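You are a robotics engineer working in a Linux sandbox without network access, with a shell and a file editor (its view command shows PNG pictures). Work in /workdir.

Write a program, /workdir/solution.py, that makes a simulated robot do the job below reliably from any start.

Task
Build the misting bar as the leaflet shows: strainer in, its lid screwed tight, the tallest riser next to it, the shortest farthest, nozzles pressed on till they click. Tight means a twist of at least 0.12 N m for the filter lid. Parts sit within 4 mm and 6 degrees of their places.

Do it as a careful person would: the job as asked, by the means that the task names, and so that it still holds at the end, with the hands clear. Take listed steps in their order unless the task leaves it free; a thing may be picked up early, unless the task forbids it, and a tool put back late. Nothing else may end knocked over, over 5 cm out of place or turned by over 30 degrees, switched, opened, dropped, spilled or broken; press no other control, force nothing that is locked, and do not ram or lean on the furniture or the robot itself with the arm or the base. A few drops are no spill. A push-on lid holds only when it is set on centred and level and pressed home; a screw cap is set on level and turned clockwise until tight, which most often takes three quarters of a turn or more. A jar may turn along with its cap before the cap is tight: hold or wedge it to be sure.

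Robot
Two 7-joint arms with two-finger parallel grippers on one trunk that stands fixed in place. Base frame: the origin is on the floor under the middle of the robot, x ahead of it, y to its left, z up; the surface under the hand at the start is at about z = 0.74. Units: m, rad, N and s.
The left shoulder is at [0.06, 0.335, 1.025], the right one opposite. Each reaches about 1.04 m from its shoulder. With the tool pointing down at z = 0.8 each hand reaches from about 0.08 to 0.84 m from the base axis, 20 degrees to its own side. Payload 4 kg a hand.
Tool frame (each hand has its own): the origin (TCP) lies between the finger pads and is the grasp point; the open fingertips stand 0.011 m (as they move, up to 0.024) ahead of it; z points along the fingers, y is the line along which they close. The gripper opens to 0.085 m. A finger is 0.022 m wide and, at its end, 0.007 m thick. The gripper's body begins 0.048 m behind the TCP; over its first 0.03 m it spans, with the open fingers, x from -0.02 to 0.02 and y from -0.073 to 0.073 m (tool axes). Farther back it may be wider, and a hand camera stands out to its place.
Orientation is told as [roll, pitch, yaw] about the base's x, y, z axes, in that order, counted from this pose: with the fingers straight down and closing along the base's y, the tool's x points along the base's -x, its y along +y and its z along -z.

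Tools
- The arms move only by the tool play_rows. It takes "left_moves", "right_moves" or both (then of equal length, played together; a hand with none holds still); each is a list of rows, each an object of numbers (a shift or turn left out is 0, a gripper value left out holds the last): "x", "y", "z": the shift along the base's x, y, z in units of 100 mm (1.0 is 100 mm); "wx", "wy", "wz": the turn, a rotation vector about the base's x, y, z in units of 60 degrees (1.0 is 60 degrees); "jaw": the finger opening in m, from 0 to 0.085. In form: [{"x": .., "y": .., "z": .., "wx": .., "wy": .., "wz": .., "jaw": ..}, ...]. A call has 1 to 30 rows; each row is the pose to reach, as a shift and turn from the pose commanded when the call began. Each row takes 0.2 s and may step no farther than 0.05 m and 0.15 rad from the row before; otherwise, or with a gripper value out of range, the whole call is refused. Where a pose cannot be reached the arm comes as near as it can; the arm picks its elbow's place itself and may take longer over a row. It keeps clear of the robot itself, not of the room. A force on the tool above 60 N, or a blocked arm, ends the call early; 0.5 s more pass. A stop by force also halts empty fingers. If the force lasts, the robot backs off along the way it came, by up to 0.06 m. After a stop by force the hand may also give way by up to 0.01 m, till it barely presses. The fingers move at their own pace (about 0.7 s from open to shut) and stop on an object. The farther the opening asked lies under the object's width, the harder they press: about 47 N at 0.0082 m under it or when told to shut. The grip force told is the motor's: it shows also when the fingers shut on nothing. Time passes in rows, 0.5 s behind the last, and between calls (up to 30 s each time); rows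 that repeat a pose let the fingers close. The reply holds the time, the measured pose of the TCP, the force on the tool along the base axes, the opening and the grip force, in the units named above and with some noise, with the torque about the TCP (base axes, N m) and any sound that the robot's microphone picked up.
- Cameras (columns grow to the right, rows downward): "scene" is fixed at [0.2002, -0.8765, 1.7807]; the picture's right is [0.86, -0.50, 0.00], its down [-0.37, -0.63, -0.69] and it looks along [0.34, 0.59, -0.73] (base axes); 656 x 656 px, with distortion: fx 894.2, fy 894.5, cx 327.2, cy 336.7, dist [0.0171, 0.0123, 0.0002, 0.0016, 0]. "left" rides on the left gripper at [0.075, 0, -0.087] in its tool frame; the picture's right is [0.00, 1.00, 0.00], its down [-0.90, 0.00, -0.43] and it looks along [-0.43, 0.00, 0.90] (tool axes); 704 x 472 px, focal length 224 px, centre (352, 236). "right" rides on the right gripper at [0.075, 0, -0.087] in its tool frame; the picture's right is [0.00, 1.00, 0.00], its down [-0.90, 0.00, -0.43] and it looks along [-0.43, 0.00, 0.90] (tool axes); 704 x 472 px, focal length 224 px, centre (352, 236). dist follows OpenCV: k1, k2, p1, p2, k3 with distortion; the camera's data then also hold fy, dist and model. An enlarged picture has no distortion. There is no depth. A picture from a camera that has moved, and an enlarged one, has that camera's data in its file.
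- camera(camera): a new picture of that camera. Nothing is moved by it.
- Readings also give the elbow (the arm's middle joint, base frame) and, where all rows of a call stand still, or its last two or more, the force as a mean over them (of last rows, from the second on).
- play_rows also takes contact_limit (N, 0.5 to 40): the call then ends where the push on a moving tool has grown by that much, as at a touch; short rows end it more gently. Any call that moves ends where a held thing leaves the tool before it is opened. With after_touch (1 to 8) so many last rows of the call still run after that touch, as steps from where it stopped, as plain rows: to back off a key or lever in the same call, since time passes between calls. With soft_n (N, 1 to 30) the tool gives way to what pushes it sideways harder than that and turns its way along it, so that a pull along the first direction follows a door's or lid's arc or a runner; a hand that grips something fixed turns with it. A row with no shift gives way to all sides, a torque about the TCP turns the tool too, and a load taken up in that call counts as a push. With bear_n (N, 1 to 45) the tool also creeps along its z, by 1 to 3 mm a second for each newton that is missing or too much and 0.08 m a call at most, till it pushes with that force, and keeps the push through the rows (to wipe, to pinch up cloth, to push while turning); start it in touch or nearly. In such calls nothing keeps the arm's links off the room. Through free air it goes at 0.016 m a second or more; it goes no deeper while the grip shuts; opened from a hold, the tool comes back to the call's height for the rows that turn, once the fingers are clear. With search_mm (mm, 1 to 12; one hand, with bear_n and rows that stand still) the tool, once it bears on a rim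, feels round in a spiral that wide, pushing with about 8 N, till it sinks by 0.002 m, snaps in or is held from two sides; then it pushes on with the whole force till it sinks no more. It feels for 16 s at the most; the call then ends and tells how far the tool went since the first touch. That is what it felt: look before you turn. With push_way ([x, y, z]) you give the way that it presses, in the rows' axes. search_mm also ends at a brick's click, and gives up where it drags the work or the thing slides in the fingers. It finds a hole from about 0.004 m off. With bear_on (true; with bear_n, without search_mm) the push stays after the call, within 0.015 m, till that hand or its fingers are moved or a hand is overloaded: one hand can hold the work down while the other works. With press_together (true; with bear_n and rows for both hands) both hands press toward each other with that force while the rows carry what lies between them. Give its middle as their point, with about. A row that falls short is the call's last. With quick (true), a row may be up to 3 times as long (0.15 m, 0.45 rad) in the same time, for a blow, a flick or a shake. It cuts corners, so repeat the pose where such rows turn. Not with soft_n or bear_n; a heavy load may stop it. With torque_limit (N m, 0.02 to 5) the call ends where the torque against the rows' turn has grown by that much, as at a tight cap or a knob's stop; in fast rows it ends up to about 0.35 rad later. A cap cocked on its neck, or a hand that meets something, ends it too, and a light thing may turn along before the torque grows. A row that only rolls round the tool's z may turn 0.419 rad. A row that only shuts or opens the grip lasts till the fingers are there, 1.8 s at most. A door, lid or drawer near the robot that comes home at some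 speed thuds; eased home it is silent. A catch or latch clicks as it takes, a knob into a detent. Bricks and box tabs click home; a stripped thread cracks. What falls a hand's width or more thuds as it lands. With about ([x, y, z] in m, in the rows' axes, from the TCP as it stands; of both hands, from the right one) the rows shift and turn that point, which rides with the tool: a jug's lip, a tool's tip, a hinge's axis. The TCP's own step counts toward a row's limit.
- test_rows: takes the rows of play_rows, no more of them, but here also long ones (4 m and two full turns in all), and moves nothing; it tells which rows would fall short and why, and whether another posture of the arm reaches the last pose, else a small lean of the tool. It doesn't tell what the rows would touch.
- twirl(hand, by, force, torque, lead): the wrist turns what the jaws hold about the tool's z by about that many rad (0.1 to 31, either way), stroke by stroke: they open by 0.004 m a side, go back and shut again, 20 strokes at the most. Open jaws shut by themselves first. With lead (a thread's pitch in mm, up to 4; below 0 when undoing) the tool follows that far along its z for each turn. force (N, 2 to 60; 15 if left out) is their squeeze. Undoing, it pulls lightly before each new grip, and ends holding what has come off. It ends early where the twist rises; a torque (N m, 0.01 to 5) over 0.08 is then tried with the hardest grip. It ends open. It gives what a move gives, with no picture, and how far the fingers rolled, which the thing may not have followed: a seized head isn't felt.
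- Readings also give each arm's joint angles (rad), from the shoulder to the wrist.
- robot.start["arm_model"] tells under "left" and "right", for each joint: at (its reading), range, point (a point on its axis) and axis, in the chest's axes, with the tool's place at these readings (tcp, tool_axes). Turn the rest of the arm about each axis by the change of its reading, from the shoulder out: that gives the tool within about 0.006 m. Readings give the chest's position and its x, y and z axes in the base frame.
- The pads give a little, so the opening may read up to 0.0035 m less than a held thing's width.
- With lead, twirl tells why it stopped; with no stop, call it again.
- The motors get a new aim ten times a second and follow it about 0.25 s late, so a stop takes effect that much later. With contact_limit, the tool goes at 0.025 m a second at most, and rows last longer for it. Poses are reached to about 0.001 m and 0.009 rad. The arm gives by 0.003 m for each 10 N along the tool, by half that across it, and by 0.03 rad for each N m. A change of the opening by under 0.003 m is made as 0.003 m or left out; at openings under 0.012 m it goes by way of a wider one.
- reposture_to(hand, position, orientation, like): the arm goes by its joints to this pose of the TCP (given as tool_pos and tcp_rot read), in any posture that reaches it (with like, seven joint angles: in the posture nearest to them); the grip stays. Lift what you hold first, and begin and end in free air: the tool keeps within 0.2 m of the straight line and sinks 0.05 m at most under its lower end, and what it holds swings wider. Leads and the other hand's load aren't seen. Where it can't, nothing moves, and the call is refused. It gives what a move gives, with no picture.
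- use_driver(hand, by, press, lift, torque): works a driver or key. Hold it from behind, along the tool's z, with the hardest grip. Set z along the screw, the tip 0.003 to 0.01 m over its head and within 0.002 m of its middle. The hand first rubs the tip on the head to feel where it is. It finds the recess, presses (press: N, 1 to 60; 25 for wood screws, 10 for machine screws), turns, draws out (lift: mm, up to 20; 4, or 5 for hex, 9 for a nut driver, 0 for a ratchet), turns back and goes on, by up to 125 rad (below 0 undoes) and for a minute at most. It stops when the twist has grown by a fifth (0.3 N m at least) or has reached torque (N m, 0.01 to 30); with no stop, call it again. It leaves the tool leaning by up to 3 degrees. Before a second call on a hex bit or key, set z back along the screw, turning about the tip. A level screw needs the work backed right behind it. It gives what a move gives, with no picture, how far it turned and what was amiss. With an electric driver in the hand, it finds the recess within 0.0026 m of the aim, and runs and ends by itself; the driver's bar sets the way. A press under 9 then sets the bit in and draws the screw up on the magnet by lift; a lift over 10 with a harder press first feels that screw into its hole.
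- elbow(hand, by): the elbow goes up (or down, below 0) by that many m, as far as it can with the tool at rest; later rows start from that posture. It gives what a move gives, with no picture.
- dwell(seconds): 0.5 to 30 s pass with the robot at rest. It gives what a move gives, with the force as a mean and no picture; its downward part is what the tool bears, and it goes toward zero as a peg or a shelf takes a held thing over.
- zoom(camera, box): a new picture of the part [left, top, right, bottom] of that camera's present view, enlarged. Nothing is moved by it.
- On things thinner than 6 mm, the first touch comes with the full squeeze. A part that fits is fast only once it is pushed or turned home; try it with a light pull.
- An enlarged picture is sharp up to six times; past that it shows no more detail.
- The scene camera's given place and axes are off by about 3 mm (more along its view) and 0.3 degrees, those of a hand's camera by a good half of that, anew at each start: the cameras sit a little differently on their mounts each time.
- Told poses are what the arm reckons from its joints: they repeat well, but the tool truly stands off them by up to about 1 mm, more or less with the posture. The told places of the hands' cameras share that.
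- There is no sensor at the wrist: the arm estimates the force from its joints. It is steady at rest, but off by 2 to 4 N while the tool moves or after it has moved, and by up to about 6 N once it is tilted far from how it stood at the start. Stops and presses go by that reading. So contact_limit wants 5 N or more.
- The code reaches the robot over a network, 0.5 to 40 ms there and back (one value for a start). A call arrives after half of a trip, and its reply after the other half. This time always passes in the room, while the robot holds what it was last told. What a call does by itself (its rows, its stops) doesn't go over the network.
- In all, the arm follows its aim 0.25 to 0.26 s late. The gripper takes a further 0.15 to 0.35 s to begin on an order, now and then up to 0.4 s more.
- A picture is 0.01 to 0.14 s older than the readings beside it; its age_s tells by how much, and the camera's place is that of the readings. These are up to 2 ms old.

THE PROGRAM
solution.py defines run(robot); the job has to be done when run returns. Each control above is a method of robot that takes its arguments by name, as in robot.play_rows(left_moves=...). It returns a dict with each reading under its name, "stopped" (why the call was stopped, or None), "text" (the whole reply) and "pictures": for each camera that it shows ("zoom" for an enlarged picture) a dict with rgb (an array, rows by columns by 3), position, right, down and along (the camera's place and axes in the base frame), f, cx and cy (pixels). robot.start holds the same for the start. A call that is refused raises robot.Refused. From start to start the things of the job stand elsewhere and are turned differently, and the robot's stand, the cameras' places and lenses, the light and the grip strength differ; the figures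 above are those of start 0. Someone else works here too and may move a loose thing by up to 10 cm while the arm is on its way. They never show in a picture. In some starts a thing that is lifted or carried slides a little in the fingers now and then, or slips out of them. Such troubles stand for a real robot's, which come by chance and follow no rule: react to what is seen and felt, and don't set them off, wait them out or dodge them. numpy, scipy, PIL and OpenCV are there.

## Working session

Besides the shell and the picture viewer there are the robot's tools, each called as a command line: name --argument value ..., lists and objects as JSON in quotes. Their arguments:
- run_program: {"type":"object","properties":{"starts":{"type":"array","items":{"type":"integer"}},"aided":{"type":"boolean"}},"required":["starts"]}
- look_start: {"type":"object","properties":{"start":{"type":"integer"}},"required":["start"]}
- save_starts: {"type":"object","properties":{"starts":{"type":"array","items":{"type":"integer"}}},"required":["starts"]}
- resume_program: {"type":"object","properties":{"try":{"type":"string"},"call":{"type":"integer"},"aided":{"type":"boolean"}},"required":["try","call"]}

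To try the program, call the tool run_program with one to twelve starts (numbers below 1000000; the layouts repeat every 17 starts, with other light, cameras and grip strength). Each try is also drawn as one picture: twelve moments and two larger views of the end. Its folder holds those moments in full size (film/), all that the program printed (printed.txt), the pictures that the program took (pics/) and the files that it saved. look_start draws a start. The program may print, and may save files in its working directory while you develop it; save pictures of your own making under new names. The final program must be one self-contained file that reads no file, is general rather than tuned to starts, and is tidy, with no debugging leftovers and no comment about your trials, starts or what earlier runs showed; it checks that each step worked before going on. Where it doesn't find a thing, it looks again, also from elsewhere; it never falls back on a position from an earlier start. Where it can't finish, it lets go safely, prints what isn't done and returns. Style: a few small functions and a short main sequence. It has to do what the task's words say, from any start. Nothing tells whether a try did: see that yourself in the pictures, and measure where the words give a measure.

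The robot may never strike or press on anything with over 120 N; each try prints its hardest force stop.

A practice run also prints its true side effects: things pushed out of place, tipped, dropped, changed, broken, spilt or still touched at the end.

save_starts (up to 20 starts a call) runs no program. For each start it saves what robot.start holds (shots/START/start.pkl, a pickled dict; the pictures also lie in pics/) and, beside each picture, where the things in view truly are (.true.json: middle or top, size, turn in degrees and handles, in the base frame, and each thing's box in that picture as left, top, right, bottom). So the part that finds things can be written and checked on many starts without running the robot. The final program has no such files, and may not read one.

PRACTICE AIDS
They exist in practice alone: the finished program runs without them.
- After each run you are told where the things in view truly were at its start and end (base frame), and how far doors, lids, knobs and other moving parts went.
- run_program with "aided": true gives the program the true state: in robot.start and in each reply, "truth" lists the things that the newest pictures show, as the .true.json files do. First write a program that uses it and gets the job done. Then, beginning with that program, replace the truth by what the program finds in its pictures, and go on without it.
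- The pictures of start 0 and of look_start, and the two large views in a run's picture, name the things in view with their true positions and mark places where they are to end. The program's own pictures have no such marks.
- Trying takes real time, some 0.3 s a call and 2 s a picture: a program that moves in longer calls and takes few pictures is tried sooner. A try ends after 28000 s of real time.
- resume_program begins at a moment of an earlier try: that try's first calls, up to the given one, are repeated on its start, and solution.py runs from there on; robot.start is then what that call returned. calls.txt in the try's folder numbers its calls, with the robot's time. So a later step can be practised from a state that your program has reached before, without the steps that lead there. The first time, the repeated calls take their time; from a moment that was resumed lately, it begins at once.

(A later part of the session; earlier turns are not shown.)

run_program --starts '[0,18,19,22,26,31,32,28]' --aided true

```text
start 0: the program ran to its end; ended at 7 s after 7 calls; force stops 0; side effects: none; picture: runs/012_start0/film.png
truly, at the start (base frame, m): strainer middle [0.568, 0.234, 0.778], turned -95.0 degrees; tall riser middle [0.63, -0.267, 0.827], turned -90.0 degrees; medium riser middle [0.69, -0.267, 0.812], turned -90.0 degrees; short riser middle [0.57, -0.267, 0.797], turned -90.0 degrees; filter lid middle [0.748, 0.211, 0.769], turned -97.0 degrees; mist nozzle middle [0.559, -0.342, 0.762], turned 116.0 degrees; mist nozzle middle [0.645, -0.319, 0.762], turned -79.0 degrees; mist nozzle middle [0.685, -0.408, 0.75], turned -82.0 degrees; mist manifold middle [0.63, -0.05, 0.789], turned -90.0 degrees; green potting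 board middle [0.62, -0.052, 0.76], turned -90.0 degrees
truly, at the end (base frame, m): strainer middle [0.568, 0.234, 0.778], turned -95.0 degrees; tall riser middle [0.63, -0.267, 0.827], turned -90.0 degrees; medium riser middle [0.69, -0.267, 0.812], turned -90.0 degrees; short riser middle [0.57, -0.267, 0.797], turned -90.0 degrees; filter lid middle [0.748, 0.211, 0.769], turned -97.0 degrees; mist nozzle middle [0.559, -0.342, 0.762], turned 116.0 degrees; mist nozzle middle [0.645, -0.319, 0.762], turned -79.0 degrees; mist nozzle middle [0.685, -0.408, 0.75], turned -82.0 degrees; mist manifold middle [0.63, -0.05, 0.789], turned -90.0 degrees; green potting board middle [0.62, -0.052, 0.76], turned -90.0 degrees

start 18: the program ran to its end; ended at 14 s after 8 calls; force stops 0; side effects: none; picture: runs/012_start18/film.png
truly, at the start (base frame, m): strainer middle [0.503, 0.223, 0.755], turned -95.0 degrees; tall riser middle [0.68, -0.217, 0.827], turned -90.0 degrees; medium riser middle [0.74, -0.217, 0.812], turned -90.0 degrees; short riser middle [0.62, -0.217, 0.797], turned -90.0 degrees; filter lid middle [0.728, 0.301, 0.769], turned 52.0 degrees; mist nozzle middle [0.584, -0.264, 0.762], turned 47.0 degrees; mist nozzle middle [0.686, -0.312, 0.762], turned 17.0 degrees; mist nozzle middle [0.728, -0.279, 0.762], turned 50.0 degrees; mist manifold middle [0.68, 0.0, 0.789], turned -90.0 degrees; green potting board middle [0.67, -0.002, 0.76], turned -90.0 degrees
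truly, at the end (base frame, m): strainer middle [0.503, 0.223, 0.755], turned -95.0 degrees; tall riser middle [0.68, -0.217, 0.827], turned -90.0 degrees; medium riser middle [0.74, -0.217, 0.812], turned -90.0 degrees; short riser middle [0.62, -0.217, 0.797], turned -90.0 degrees; filter lid middle [0.728, 0.301, 0.769], turned 52.0 degrees; mist nozzle middle [0.584, -0.264, 0.762], turned 47.0 degrees; mist nozzle middle [0.686, -0.312, 0.762], turned 17.0 degrees; mist nozzle middle [0.728, -0.279, 0.762], turned 50.0 degrees; mist manifold middle [0.68, 0.0, 0.789], turned -90.0 degrees; green potting board middle [0.67, -0.002, 0.76], turned -90.0 degrees

start 19: the program ran to its end; ended at 7 s after 7 calls; force stops 0; side effects: none; picture: runs/012_start19/film.png
truly, at the start (base frame, m): strainer middle [0.579, 0.22, 0.778], turned -58.0 degrees; tall riser middle [0.68, -0.117, 0.827], turned -90.0 degrees; medium riser middle [0.74, -0.117, 0.812], turned -90.0 degrees; short riser middle [0.62, -0.117, 0.797], turned -90.0 degrees; filter lid middle [0.73, 0.333, 0.769], turned -90.0 degrees; mist nozzle middle [0.658, -0.154, 0.762], turned -103.0 degrees; mist nozzle middle [0.712, -0.157, 0.762], turned -5.0 degrees; mist nozzle middle [0.766, -0.165, 0.762], turned 120.0 degrees; green potting board middle [0.67, 0.098, 0.76], turned -90.0 degrees; mist manifold middle [0.68, 0.1, 0.789], turned -90.0 degrees
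truly, at the end (base frame, m): strainer middle [0.579, 0.22, 0.778], turned -58.0 degrees; tall riser middle [0.68, -0.117, 0.827], turned -90.0 degrees; medium riser middle [0.74, -0.117, 0.812], turned -90.0 degrees; short riser middle [0.62, -0.117, 0.797], turned -90.0 degrees; filter lid middle [0.73, 0.333, 0.769], turned -90.0 degrees; mist nozzle middle [0.658, -0.154, 0.762], turned -103.0 degrees; mist nozzle middle [0.712, -0.157, 0.762], turned -5.0 degrees; mist nozzle middle [0.766, -0.165, 0.762], turned 120.0 degrees; mist manifold middle [0.68, 0.1, 0.789], turned -90.0 degrees; green potting board middle [0.67, 0.098, 0.76], turned -90.0 degrees; misting bar leaflet middle [0.927, 0.174, 0.873], turned -92.0 degrees

start 22: the program ran to its end; ended at 14 s after 9 calls; force stops 0; side effects: none; picture: runs/012_start22/film.png
truly, at the start (base frame, m): strainer middle [0.564, 0.309, 0.778], turned -112.0 degrees; tall riser middle [0.63, -0.117, 0.827], turned -90.0 degrees; medium riser middle [0.69, -0.117, 0.812], turned -90.0 degrees; short riser middle [0.57, -0.117, 0.797], turned -90.0 degrees; filter lid middle [0.706, 0.332, 0.769], turned 46.0 degrees; mist nozzle middle [0.558, -0.216, 0.762], turned 141.0 degrees; mist nozzle middle [0.651, -0.171, 0.762], turned 29.0 degrees; mist nozzle middle [0.7, -0.192, 0.766], turned -90.0 degrees; mist manifold middle [0.63, 0.099, 0.789], turned -90.0 degrees; green potting board middle [0.62, 0.098, 0.76], turned -90.0 degrees
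truly, at the end (base frame, m): strainer middle [0.564, 0.309, 0.778], turned -112.0 degrees; tall riser middle [0.63, -0.117, 0.827], turned -90.0 degrees; medium riser middle [0.69, -0.117, 0.812], turned -90.0 degrees; short riser middle [0.57, -0.117, 0.797], turned -90.0 degrees; filter lid middle [0.706, 0.332, 0.769], turned 46.0 degrees; mist nozzle middle [0.558, -0.216, 0.762], turned 141.0 degrees; mist nozzle middle [0.651, -0.171, 0.762], turned 29.0 degrees; mist nozzle middle [0.7, -0.192, 0.766], turned -90.0 degrees; mist manifold middle [0.63, 0.099, 0.789], turned -90.0 degrees; green potting board middle [0.62, 0.098, 0.76], turned -90.0 degrees; misting bar leaflet middle [0.877, 0.123, 0.873], turned -91.0 degrees

start 26: the program ran to its end; ended at 14 s after 9 calls; force stops 0; side effects: none; picture: runs/012_start26/film.png
truly, at the start (base frame, m): strainer middle [0.585, 0.156, 0.778], turned -29.0 degrees; tall riser middle [0.68, -0.217, 0.827], turned -90.0 degrees; medium riser middle [0.74, -0.217, 0.812], turned -90.0 degrees; short riser middle [0.62, -0.217, 0.797], turned -90.0 degrees; filter lid middle [0.705, 0.337, 0.767], turned 166.0 degrees; mist nozzle middle [0.56, -0.229, 0.763], turned 105.0 degrees; mist nozzle middle [0.69, -0.292, 0.766], turned -90.0 degrees; mist nozzle middle [0.771, -0.309, 0.763], turned -11.0 degrees; mist manifold middle [0.68, 0.0, 0.789], turned -90.0 degrees; green potting board middle [0.67, -0.002, 0.76], turned -90.0 degrees
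truly, at the end (base frame, m): strainer middle [0.585, 0.156, 0.778], turned -29.0 degrees; tall riser middle [0.68, -0.217, 0.827], turned -90.0 degrees; medium riser middle [0.74, -0.217, 0.812], turned -90.0 degrees; short riser middle [0.62, -0.217, 0.797], turned -90.0 degrees; filter lid middle [0.705, 0.337, 0.767], turned 166.0 degrees; mist nozzle middle [0.56, -0.229, 0.763], turned 105.0 degrees; mist nozzle middle [0.69, -0.292, 0.766], turned -90.0 degrees; mist nozzle middle [0.771, -0.309, 0.763], turned -11.0 degrees; mist manifold middle [0.68, 0.0, 0.789], turned -90.0 degrees; green potting board middle [0.67, -0.002, 0.76], turned -90.0 degrees

start 31: the program ran to its end; ended at 14 s after 8 calls; force stops 0; side effects: none; picture: runs/012_start31/film.png
truly, at the start (base frame, m): strainer middle [0.454, 0.253, 0.754], turned -97.0 degrees; tall riser middle [0.63, -0.167, 0.827], turned -90.0 degrees; medium riser middle [0.69, -0.167, 0.812], turned -90.0 degrees; short riser middle [0.57, -0.167, 0.797], turned -90.0 degrees; filter lid middle [0.687, 0.302, 0.769], turned -23.0 degrees; mist nozzle middle [0.567, -0.207, 0.762], turned -23.0 degrees; mist nozzle middle [0.71, -0.299, 0.751], turned 100.0 degrees; mist nozzle middle [0.79, -0.216, 0.751], turned -153.0 degrees; mist manifold middle [0.63, 0.05, 0.789], turned -90.0 degrees; green potting board middle [0.62, 0.048, 0.76], turned -90.0 degrees; misting bar leaflet middle [0.881, 0.067, 0.873], turned -91.0 degrees
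truly, at the end (base frame, m): strainer middle [0.454, 0.253, 0.754], turned -97.0 degrees; tall riser middle [0.63, -0.167, 0.827], turned -90.0 degrees; medium riser middle [0.69, -0.167, 0.812], turned -90.0 degrees; short riser middle [0.57, -0.167, 0.797], turned -90.0 degrees; filter lid middle [0.687, 0.302, 0.769], turned -23.0 degrees; mist nozzle middle [0.567, -0.207, 0.762], turned -23.0 degrees; mist nozzle middle [0.71, -0.299, 0.751], turned 100.0 degrees; mist nozzle middle [0.79, -0.216, 0.751], turned -153.0 degrees; mist manifold middle [0.63, 0.05, 0.789], turned -90.0 degrees; green potting board middle [0.62, 0.048, 0.76], turned -90.0 degrees; misting bar leaflet middle [0.881, 0.067, 0.873], turned -91.0 degrees

start 32: the program ran to its end; ended at 7 s after 7 calls; force stops 0; side effects: none; picture: runs/012_start32/film.png
truly, at the start (base frame, m): strainer middle [0.587, 0.225, 0.778], turned -173.0 degrees; tall riser middle [0.63, -0.267, 0.827], turned -90.0 degrees; medium riser middle [0.69, -0.267, 0.812], turned -90.0 degrees; short riser middle [0.57, -0.267, 0.797], turned -90.0 degrees; filter lid middle [0.678, 0.25, 0.769], turned 28.0 degrees; mist nozzle middle [0.56, -0.373, 0.762], turned -174.0 degrees; mist nozzle middle [0.665, -0.417, 0.75], turned -74.0 degrees; mist nozzle middle [0.771, -0.311, 0.75], turned 3.0 degrees; mist manifold middle [0.63, -0.05, 0.789], turned -90.0 degrees; green potting board middle [0.62, -0.052, 0.76], turned -90.0 degrees
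truly, at the end (base frame, m): strainer middle [0.587, 0.225, 0.778], turned -173.0 degrees; tall riser middle [0.63, -0.267, 0.827], turned -90.0 degrees; medium riser middle [0.69, -0.267, 0.812], turned -90.0 degrees; short riser middle [0.57, -0.267, 0.797], turned -90.0 degrees; filter lid middle [0.678, 0.25, 0.769], turned 28.0 degrees; mist nozzle middle [0.56, -0.373, 0.762], turned -174.0 degrees; mist nozzle middle [0.665, -0.417, 0.75], turned -74.0 degrees; mist nozzle middle [0.771, -0.311, 0.75], turned 3.0 degrees; mist manifold middle [0.63, -0.05, 0.789], turned -90.0 degrees; green potting board middle [0.62, -0.052, 0.76], turned -90.0 degrees

start 28: the program ran to its end; ended at 14 s after 8 calls; force stops 0; side effects: none; picture: runs/012_start28/film.png
truly, at the start (base frame, m): strainer middle [0.65, 0.249, 0.778], turned -175.0 degrees; tall riser middle [0.68, -0.217, 0.827], turned -90.0 degrees; medium riser middle [0.74, -0.217, 0.812], turned -90.0 degrees; short riser middle [0.62, -0.217, 0.797], turned -90.0 degrees; filter lid middle [0.782, 0.293, 0.769], turned -69.0 degrees; mist nozzle middle [0.637, -0.274, 0.762], turned -51.0 degrees; mist nozzle middle [0.629, -0.379, 0.751], turned -144.0 degrees; mist nozzle middle [0.732, -0.343, 0.75], turned -83.0 degrees; mist manifold middle [0.68, 0.0, 0.789], turned -90.0 degrees; green potting board middle [0.67, -0.002, 0.76], turned -90.0 degrees
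truly, at the end (base frame, m): strainer middle [0.65, 0.249, 0.778], turned -175.0 degrees; tall riser middle [0.68, -0.217, 0.827], turned -90.0 degrees; medium riser middle [0.74, -0.217, 0.812], turned -90.0 degrees; short riser middle [0.62, -0.217, 0.797], turned -90.0 degrees; filter lid middle [0.782, 0.293, 0.769], turned -69.0 degrees; mist nozzle middle [0.637, -0.274, 0.762], turned -51.0 degrees; mist nozzle middle [0.629, -0.379, 0.751], turned -144.0 degrees; mist nozzle middle [0.732, -0.343, 0.75], turned -83.0 degrees; mist manifold middle [0.68, 0.0, 0.789], turned -90.0 degrees; green potting board middle [0.67, -0.002, 0.76], turned -90.0 degrees
```

```bash
cd /workdir; ls; ls dev runs
```

```text
dev
pics
runs
shots
solution.py
start0
dev:
c1.py
c2.py
c3.py
c4.py
e1.py
e2.py
e3.py
e4.py
e5.py
e6.py
e7.py
e8.py
e9.py
fit0.py
g1.py
k1.py
lib0.py
sheet.py

runs:
002_start10
003_start10
004_start13
005_start13
006_start13
007_start13
008_start13
009_start13
010_start13
011_start10
012_start0
012_start18
012_start19
012_start22
012_start26
012_start28
012_start31
012_start32
```

```bash
cd /workdir; cat dev/lib0.py; echo ------; cat dev/fit0.py; echo ------; cat dev/e8.py; echo -----; cat dev/e9.py; cat dev/sheet.py; nproc; free -g; python3 -c "import numpy, scipy, cv2; print(numpy.__version__, scipy.__version__, cv2.__version__)"
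```

```text
import numpy as np, cv2, pickle, time
from scipy.spatial.transform import Rotation as Rot
from PIL import Image
R0=np.diag([-1.,1.,-1.])
def down(yaw=0.): return Rot.from_euler('z',yaw).as_matrix()@R0
class Arm:
    def __init__(s,robot,side,st): s.robot=robot; s.side=side; s.st=st
    def g(s,k): return s.st[s.side+'_'+k]
    @property
    def p(s): return np.array(s.g('tool_pos'))
    @property
    def R(s): return Rot.from_euler('xyz',s.g('tcp_rot')).as_matrix()@R0
    def upd(s,r):
        s.st.update({k:v for k,v in r.items() if k!='pictures'}); s.last=r; return r
    def rows(s,rows,**k): return s.upd(s.robot.play_rows(**{s.side+'_moves':rows},**k))
    def go(s,p=None,R=None,jaw=None,step=0.04,turn=0.13,rv=None,hold=0,**k):
        p=s.p if p is None else np.array(p,float)
        if rv is None: rv=np.zeros(3) if R is None else Rot.from_matrix(R@s.R.T).as_rotvec()
        d=p-s.p
        n=int(max(1,np.ceil(np.linalg.norm(d)/step),np.ceil(np.linalg.norm(rv)/turn)))
        m=int(np.ceil((n+hold)/30)); n=int(np.ceil(n/m))
        for j in range(m):
            rows=[row(d/m*(i+1)/n,rv/m*(i+1)/n,jaw) for i in range(n)]
            if j==m-1: rows+=[rows[-1]]*hold
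            r=s.rows(rows,**k)
            if r['stopped']: break
        return r
    def jaw(s,w): return s.rows([{'jaw':w}])
    def say(s,tag=''):
        print(tag,s.side,'t',s.st['clock'],'p',s.g('tool_pos'),'r',s.g('tcp_rot'),'F',s.g('wrist_force'),'T',s.g('ft_torque'),'gap',s.g('finger_gap'),'gf',s.g('grasp_force'),'stop',s.st['stopped'],
          {k:v for k,v in s.last.items() if not k.startswith(('left_','right_','chest','stopped in')) and 'joints allow' not in k and k not in('text','pictures','truth','clock','stopped')})
def row(d,rv=(0,0,0),jaw=None):
    r=dict(zip(('x','y','z','wx','wy','wz'),map(float,np.r_[np.array(d)*10,np.array(rv)/(np.pi/3)])))
    if jaw is not None: r['jaw']=float(jaw)
    return r
def proj(c,P):
    d=np.asarray(P,float)-c['position']; z=d@c['along']
    return np.stack([c['f']*(d@c['right'])/z+c['cx'],c['f']*(d@c['down'])/z+c['cy']],-1)
def snap(robot,cam,name,P=None,rad=0.03,base=None):
    if P is None: p=robot.camera(camera=cam)['pictures'][cam]
    else:
        c=base or robot.camera(camera=cam)['pictures'][cam]
        u=proj(c,P); h=c['f']*rad/((np.array(P)-c['position'])@c['along'])
        H,W=c['rgb'].shape[:2]
        b=[max(0,u[0]-h),max(0,u[1]-h),min(W,u[0]+h),min(H,u[1]+h)]
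        p=robot.zoom(camera=cam,box=[int(round(x)) for x in b])['pictures']['zoom']
    Image.fromarray(p['rgb']).save(name+'.png'); pickle.dump(p,open(name+'.pkl','wb')); return p
def find(truth,name): return [t for t in truth if t['name']==name]
def truth(robot,cam='left'):
    r=robot.camera(camera=cam); return r['truth']
def show(robot,name,cam='left'):
    T=truth(robot,cam)
    for n in name.split(','): print('   TRUE',n,[(t['centre'],t['yaw'],t['tilt'],t['foot_top_z']) for t in find(T,n)])
    return T
class Kin:
    def __init__(s,st,side,model):
        m=model[side]; C=np.array(st['chest axes']).T; o=np.array(st['chest position'])
        s.at=np.array(m['at']); s.lim=np.array(m['range']); s.pt=np.array(m['point'])@C.T+o; s.ax=np.array(m['axis'])@C.T
        s.ax/=np.linalg.norm(s.ax,axis=1)[:,None]
        s.tcp=C@m['tcp']+o; s.R=C@np.array(m['tool_axes']).T
    def fk(s,q):
        R=np.eye(3); t=np.zeros(3); P=[];A=[]
        for pt,ax,M in zip(s.pt,s.ax,Rot.from_rotvec(s.ax*(np.array(q)-s.at)[:,None]).as_matrix()):
            P.append(R@pt+t); A.append(R@ax); t=t+R@(pt-M@pt); R=R@M
        return R@s.tcp+t,R@s.R,np.array(P),np.array(A)
    def ik(s,p,R,q,n=100):
        q=np.array(q,float)
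        for _ in range(n):
            p1,R1,P,A=s.fk(q); e=np.r_[p-p1,.3*Rot.from_matrix(R@R1.T).as_rotvec()]
            if np.linalg.norm(e)<2e-4: return q
            J=np.r_[np.cross(A,p1-P).T,.3*A.T]
            d=J.T@np.linalg.solve(J@J.T+1e-4*np.eye(6),e); q=np.clip(q+d/max(1,abs(d).max()/.3),s.lim[:,0]+.03,s.lim[:,1]-.03)
def rpy(R): return Rot.from_matrix(R@R0).as_euler('xyz').tolist()
------
import numpy as np, cv2, pickle
from scipy.optimize import least_squares
def unit(v): v=np.asarray(v,float); return v/np.linalg.norm(v,axis=-1,keepdims=True)
def proj(c,P):
    d=np.asarray(P,float)-c['position']; z=d@c['along']
    return np.stack([c['f']*(d@c['right'])/z+c['cx'],c['f']*(d@c['down'])/z+c['cy']],-1)
def onplane(c,uv,z):
    uv=np.asarray(uv,float)
    d=c['along']+((uv[...,0:1]-c['cx'])*c['right']+(uv[...,1:2]-c['cy'])*c['down'])/c['f']
    return c['position']+d*(z-c['position'][2])/d[...,2:3]
def contour(prof,base,axis,eye,n=48):
    prof=np.array(prof,float)
    H=(eye-base)@axis; e1=eye-base-H*axis; D=np.linalg.norm(e1); e1/=D; B=np.array([e1,np.cross(axis,e1),axis])
    P=[];T=[];I=[]
    t=(np.arange(n)+.5)*2*np.pi/n
    for i,(r,z) in enumerate(prof):
        if r>0: P.append(np.c_[r*np.cos(t),r*np.sin(t),0*t+z]); T.append(np.c_[-np.sin(t),np.cos(t),0*t]); I.append(np.c_[0*t+i,0*t+i,0*t,t])
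    for i,((r1,z1),(r2,z2)) in enumerate(zip(prof[:-1],prof[1:])):
        if z2<=z1: continue
        c=(r1+(r2-r1)/(z2-z1)*(H-z1))/D
        if abs(c)<1:
            m=int((z2-z1)/0.0015)+1; s=(np.arange(m)+.5)/m; r=r1+s*(r2-r1)
            for a in (np.arccos(c),-np.arccos(c)):
                P.append(np.c_[r*np.cos(a),r*np.sin(a),z1+s*(z2-z1)]); T.append(np.tile([(r2-r1)*np.cos(a),(r2-r1)*np.sin(a),z2-z1],(m,1))); I.append(np.c_[0*s+i,0*s+i+1,s,0*s+a])
    P=np.vstack(P);T=unit(np.vstack(T));I=np.vstack(I)
    z0=prof[:,1].min()-.001
    occ=np.zeros((int((prof[:,1].max()-z0)*1e4)+12,400),np.uint8)
    cv2.fillPoly(occ,[np.round((prof-[0,z0])*1e4).astype(np.int32)],1); occ=cv2.erode(occ,np.ones((3,3),np.uint8))
    Q=P[:,None]+unit([D,0,H]-P)[:,None]*np.geomspace(3e-4,.08,40)[:,None]
    hid=occ[np.clip((Q[...,2]-z0)*1e4+.5,0,len(occ)-1).astype(int),np.clip(np.hypot(Q[...,0],Q[...,1])*1e4+.5,0,399).astype(int)].any(1)
    return base+P[~hid]@B,T[~hid]@B,I[~hid],B
def draw(c,prof,base,axis,im=None,S=2):
    if im is None: im=cv2.resize(c['rgb'],None,fx=S,fy=S,interpolation=cv2.INTER_CUBIC)
    P,T,I,B=contour(prof,np.array(base,float),unit(axis),c['position'])
    for u in proj(c,P): cv2.circle(im,(int(u[0]*S),int(u[1]*S)),1,(255,255,0),-1)
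    return im
def edges(c,P,T,W,sig):
    im=cv2.GaussianBlur(np.sqrt(c['rgb'].astype(np.float32)),(0,0),sig)
    u=proj(c,P); t=unit(proj(c,P+1e-4*T)-u); n=np.c_[t[:,1],-t[:,0]]
    s=np.arange(-W-1,W+1.01,.5); xy=(u[:,None]+n[:,None]*s[:,None]-.5).astype(np.float32)
    v=cv2.remap(im,xy[...,0],xy[...,1],cv2.INTER_LINEAR,borderMode=cv2.BORDER_REPLICATE)
    g=np.linalg.norm(v[:,2:]-v[:,:-2],axis=-1); s=s[1:-1]
    pk=(g[:,1:-1]>=g[:,2:])&(g[:,1:-1]>g[:,:-2])
    k=np.argmax(pk*g[:,1:-1]*np.exp(-(s[1:-1]/W)**2*1.5),1)+1; i=np.arange(len(k))
    a,b,d=g[i,k-1],g[i,k],g[i,k+1]
    off=s[k]+.25*(a-d)/np.minimum(a-2*b+d,-1e-6)
    h,w=im.shape[:2]
    wt=np.clip(b*sig/.4,0,1)*pk.any(1)*(u[:,0]>2)&1 if 0 else np.clip(b*sig/.4,0,1)*pk.any(1)*((u>2)&(u<[w-2,h-2])).all(1)
    return u+n*np.clip(off,-W,W)[:,None],n,wt
def calib(views,proff,dims,base,free=None,axis=(0,0,1),freeaxis=False,sched=(14,10,8,6,4,4,3,3),pv=0.001,zfix=None):
    """joint fit of dims (mm), base, per-view camera shift"""
    x=np.r_[np.array(dims,float),np.array(base)*1e3,np.zeros(2),np.zeros(3*len(views))]; nd=len(dims); x0=x.copy()
    axis=unit(axis); u1=unit(np.cross(axis,[.3,.2,1.01] if abs(axis[2])<.9 else [0,1,0])); u2=np.cross(axis,u1)
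    def un(x): return np.array(proff(*x[:nd]),float)/1e3,x[nd:nd+3]/1e3,unit(axis+(x[nd+3]*u1+x[nd+4]*u2)/50),x[nd+5:].reshape(-1,3)/1e3
    for W in sched:
        pr,b,a,sh=un(x); obs=[]
        for c,s in zip(views,sh):
            P,T,I,B=contour(pr,b+s,a,c['position']); obs.append((I,B)+edges(c,P,T,W,max(1,W/5)))
        def res(x):
            pr,b,a,sh=un(x); out=[]
            for c,s,(I,B,q,n,w) in zip(views,sh,obs):
                rz=pr[I[:,0].astype(int)]*(1-I[:,2:3])+pr[I[:,1].astype(int)]*I[:,2:3]
                e1=unit(B[0]-a*(B[0]@a)); e2=np.cross(a,e1)
                P=b+s+(rz[:,0]*np.cos(I[:,3]))[:,None]*e1+(rz[:,0]*np.sin(I[:,3]))[:,None]*e2+rz[:,1:]*a
                out.append(((proj(c,P)-q)*n).sum(1)*w)
            return np.r_[np.concatenate(out),sh.ravel()/pv*.7,(x[:nd]-x0[:nd])*np.where(np.array(free if free is not None else [1]*nd)>0,.1,100),x[nd+3:nd+5]*(0.01 if freeaxis else 1000)]
        x=least_squares(res,x,loss='soft_l1',f_scale=W/6).x
    pr,b,a,sh=un(x)
    print('dims',x[:nd].round(2),'base',(b*1e3).round(2),'axis',a.round(3),'\n shifts',(sh*1e3).round(2).tolist(),'rms',np.median(abs(res(x))).round(2))
    return [draw(c,pr,b+s,a) for c,s in zip(views,sh)]
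------
def turn(A,p,R,**k):
    R0_=A.R; ax=np.cross(R0_[:,2],R[:,2]); s=np.linalg.norm(ax); sw=ax/max(s,1e-9)*np.arctan2(s,R0_[:,2]@R[:,2])
    tw=Rot.from_matrix((Rot.from_rotvec(sw).as_matrix()@R0_).T@R).as_rotvec()[2]
    for t in (tw,tw-np.sign(tw)*2*np.pi):
        n=29
        rows=[row((np.array(p)-A.p)*u,Rot.from_matrix(Rot.from_rotvec(sw*u).as_matrix()@R0_@Rot.from_rotvec([0,0,t*u]).as_matrix()@R0_.T).as_rotvec()) for u in np.arange(1,n+1)/n]
        t0=time.time(); tx=A.robot.test_rows(**{A.side+'_moves':rows[2::3]+rows[-1:]})['text']; print(round(t,2),tx,round(time.time()-t0,2))
        if 'every' in tx:
            A.rows(rows,quick=True) if abs(t)>3.8 else A.rows(rows)
            return A.go(p,R)
def run(robot):
    st=dict(robot.start); L=Arm(robot,'left',st); Rr=Arm(robot,'right',st)
    O=Rot.from_euler('y',-0.26).as_matrix()@down(np.pi)
    turn(L,[0.55,0.30,1.05],O); turn(Rr,[0.55,-0.30,1.05],O); L.say(); Rr.say(); print(L.g('joint angles'),Rr.g('joint angles'))
    T={}
    for A in (L,Rr):
        r=robot.camera(camera=A.side); c=r['pictures'][A.side]; c['truth']=r.get('truth'); pickle.dump(c,open(f'ov_{A.side}.pkl','wb'))
    if abs(robot.start['pictures']['scene']['position'][1])<0.1:
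        H=Rot.from_euler('yz',[-np.pi/2,0.6]).as_matrix()@down(np.pi)
        L.go([0.45,0.45,1.05]); turn(Rr,[0.68,-0.05,1.1],H); out=[]
        for k,(rr,j) in enumerate([(0,.085),(0,.035),(0,0.0),(np.pi/2,0.03)]):
            Rr.go(Rr.p,H@Rot.from_rotvec([0,0,rr]).as_matrix()); Rr.jaw(j); Rr.say()
            for n,(o,rad) in enumerate([(0.01,0.07),(0.12,0.17)]):
                c=snap(robot,'scene',f'g{k}{n}',Rr.p-Rr.R[:,2]*o,rad); c['p']=Rr.p; c['R']=Rr.R; c['gap']=Rr.g('finger_gap'); pickle.dump(c,open(f'g{k}{n}.pkl','wb'))
-----
def turn(A,p,R,**k):
    R0_=A.R; ax=np.cross(R0_[:,2],R[:,2]); s=np.linalg.norm(ax); sw=ax/max(s,1e-9)*np.arctan2(s,R0_[:,2]@R[:,2])
    tw=Rot.from_matrix((Rot.from_rotvec(sw).as_matrix()@R0_).T@R).as_rotvec()[2]
    for t in (tw,tw-np.sign(tw)*2*np.pi):
        n=29
        rows=[row((np.array(p)-A.p)*u,Rot.from_matrix(Rot.from_rotvec(sw*u).as_matrix()@R0_@Rot.from_rotvec([0,0,t*u]).as_matrix()@R0_.T).as_rotvec()) for u in np.arange(1,n+1)/n]
        t0=time.time(); tx=A.robot.test_rows(**{A.side+'_moves':rows[2::3]+rows[-1:]})['text']
        if 'every' in tx:
            A.rows(rows,quick=True) if abs(t)>3.8 else A.rows(rows)
            return A.go(p,R)
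def run(robot):
    st=dict(robot.start); L=Arm(robot,'left',st); Rr=Arm(robot,'right',st)
    O=Rot.from_euler('y',-0.26).as_matrix()@down(np.pi)
    turn(L,[0.55,0.22,1.05],O); turn(Rr,[0.55,-0.30,1.05],O); 
    T={}
    for A in (L,Rr):
        r=robot.camera(camera=A.side); c=r['pictures'][A.side]; c['truth']=r.get('truth'); pickle.dump(c,open(f'ov_{A.side}.pkl','wb'))
import sys,glob
from PIL import Image
def sheet(files,out='/tmp/a.png',cols=3,w=520):
    ims=[Image.open(f).convert('RGB') for f in files]
    ims=[i.resize((w,int(i.height*w/i.width))) for i in ims]
    rows=[ims[i:i+cols] for i in range(0,len(ims),cols)]
    H=sum(max(i.height for i in r) for r in rows); W=Image.new('RGB',(w*min(cols,len(ims)),H)); y=0
    for r in rows:
        for k,i in enumerate(r): W.paste(i,(k*w,y))
        y+=max(i.height for i in r)
    W.save(out)
if __name__=='__main__':
    sheet(sys.argv[3:],cols=int(sys.argv[1]),w=int(sys.argv[2]))
2
               total        used        free      shared  buff/cache   available
Mem:               3           0           3           0           0           3
Swap:              0           0           0
2.3.5 1.16.1 4.12.0
```

```bash
cd /workdir; cat > /tmp/v.py <<'E'
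import pickle,sys
from PIL import Image
import numpy as np
ims=[]
for s in (0,19,26,31):
    ims.append(np.hstack([pickle.load(open(f'runs/012_start{s}/ov_{h}.pkl','rb'))['rgb'] for h in ('left','right')]))
Image.fromarray(np.vstack(ims[:3])).save('/tmp/a.png')
c=pickle.load(open('runs/012_start0/ov_left.pkl','rb'))
print({k:v for k,v in c.items() if k not in('rgb','truth')})
for t in c['truth']: print(t)
E
python3 /tmp/v.py
```

```text
{'position': array([0.6001, 0.2201, 1.1545]), 'right': array([-6.e-04, -1.e+00,  1.e-03]), 'down': array([-9.817e-01,  8.000e-04,  1.904e-01]), 'along': array([-1.904e-01, -8.000e-04, -9.817e-01]), 'f': 224.2, 'cx': 352.0, 'cy': 236.0, 'age_s': 0.035}
{'name': 'strainer', 'centre': [0.568, 0.234, 0.778], 'size': [0.029, 0.029, 0.052], 'yaw': -95.0, 'tilt': 0, 'foot_top_z': [0.752, 0.804]}
{'name': 'tall riser', 'centre': [0.63, -0.267, 0.827], 'size': [0.015, 0.015, 0.142], 'yaw': -90.0, 'tilt': 0, 'foot_top_z': [0.756, 0.898]}
{'name': 'medium riser', 'centre': [0.69, -0.267, 0.812], 'size': [0.015, 0.015, 0.112], 'yaw': -90.0, 'tilt': 0, 'foot_top_z': [0.756, 0.868]}
{'name': 'short riser', 'centre': [0.57, -0.267, 0.797], 'size': [0.015, 0.015, 0.082], 'yaw': -90.0, 'tilt': 0, 'foot_top_z': [0.756, 0.838]}
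{'name': 'filter lid', 'centre': [0.748, 0.211, 0.769], 'size': [0.051, 0.051, 0.034], 'yaw': -97.0, 'tilt': 0, 'foot_top_z': [0.752, 0.786]}
{'name': 'mist nozzle', 'centre': [0.559, -0.342, 0.762], 'size': [0.021, 0.021, 0.028], 'yaw': 116.0, 'tilt': 90, 'foot_top_z': [0.752, 0.773]}
{'name': 'mist nozzle', 'centre': [0.645, -0.319, 0.762], 'size': [0.021, 0.021, 0.028], 'yaw': -79.0, 'tilt': 90, 'foot_top_z': [0.752, 0.773]}
{'name': 'mist nozzle', 'centre': [0.685, -0.408, 0.75], 'size': [0.021, 0.021, 0.028], 'yaw': -82.0, 'tilt': 90, 'foot_top_z': [0.736, 0.765]}
{'name': 'mist manifold', 'centre': [0.63, -0.05, 0.789], 'size': [0.303, 0.09, 0.075], 'yaw': -90.0, 'tilt': 0, 'foot_top_z': [0.752, 0.827]}
{'name': 'green potting board', 'centre': [0.62, -0.052, 0.76], 'size': [0.66, 0.26, 0.04], 'yaw': -90.0, 'tilt': 0, 'foot_top_z': [0.74, 0.78]}
```

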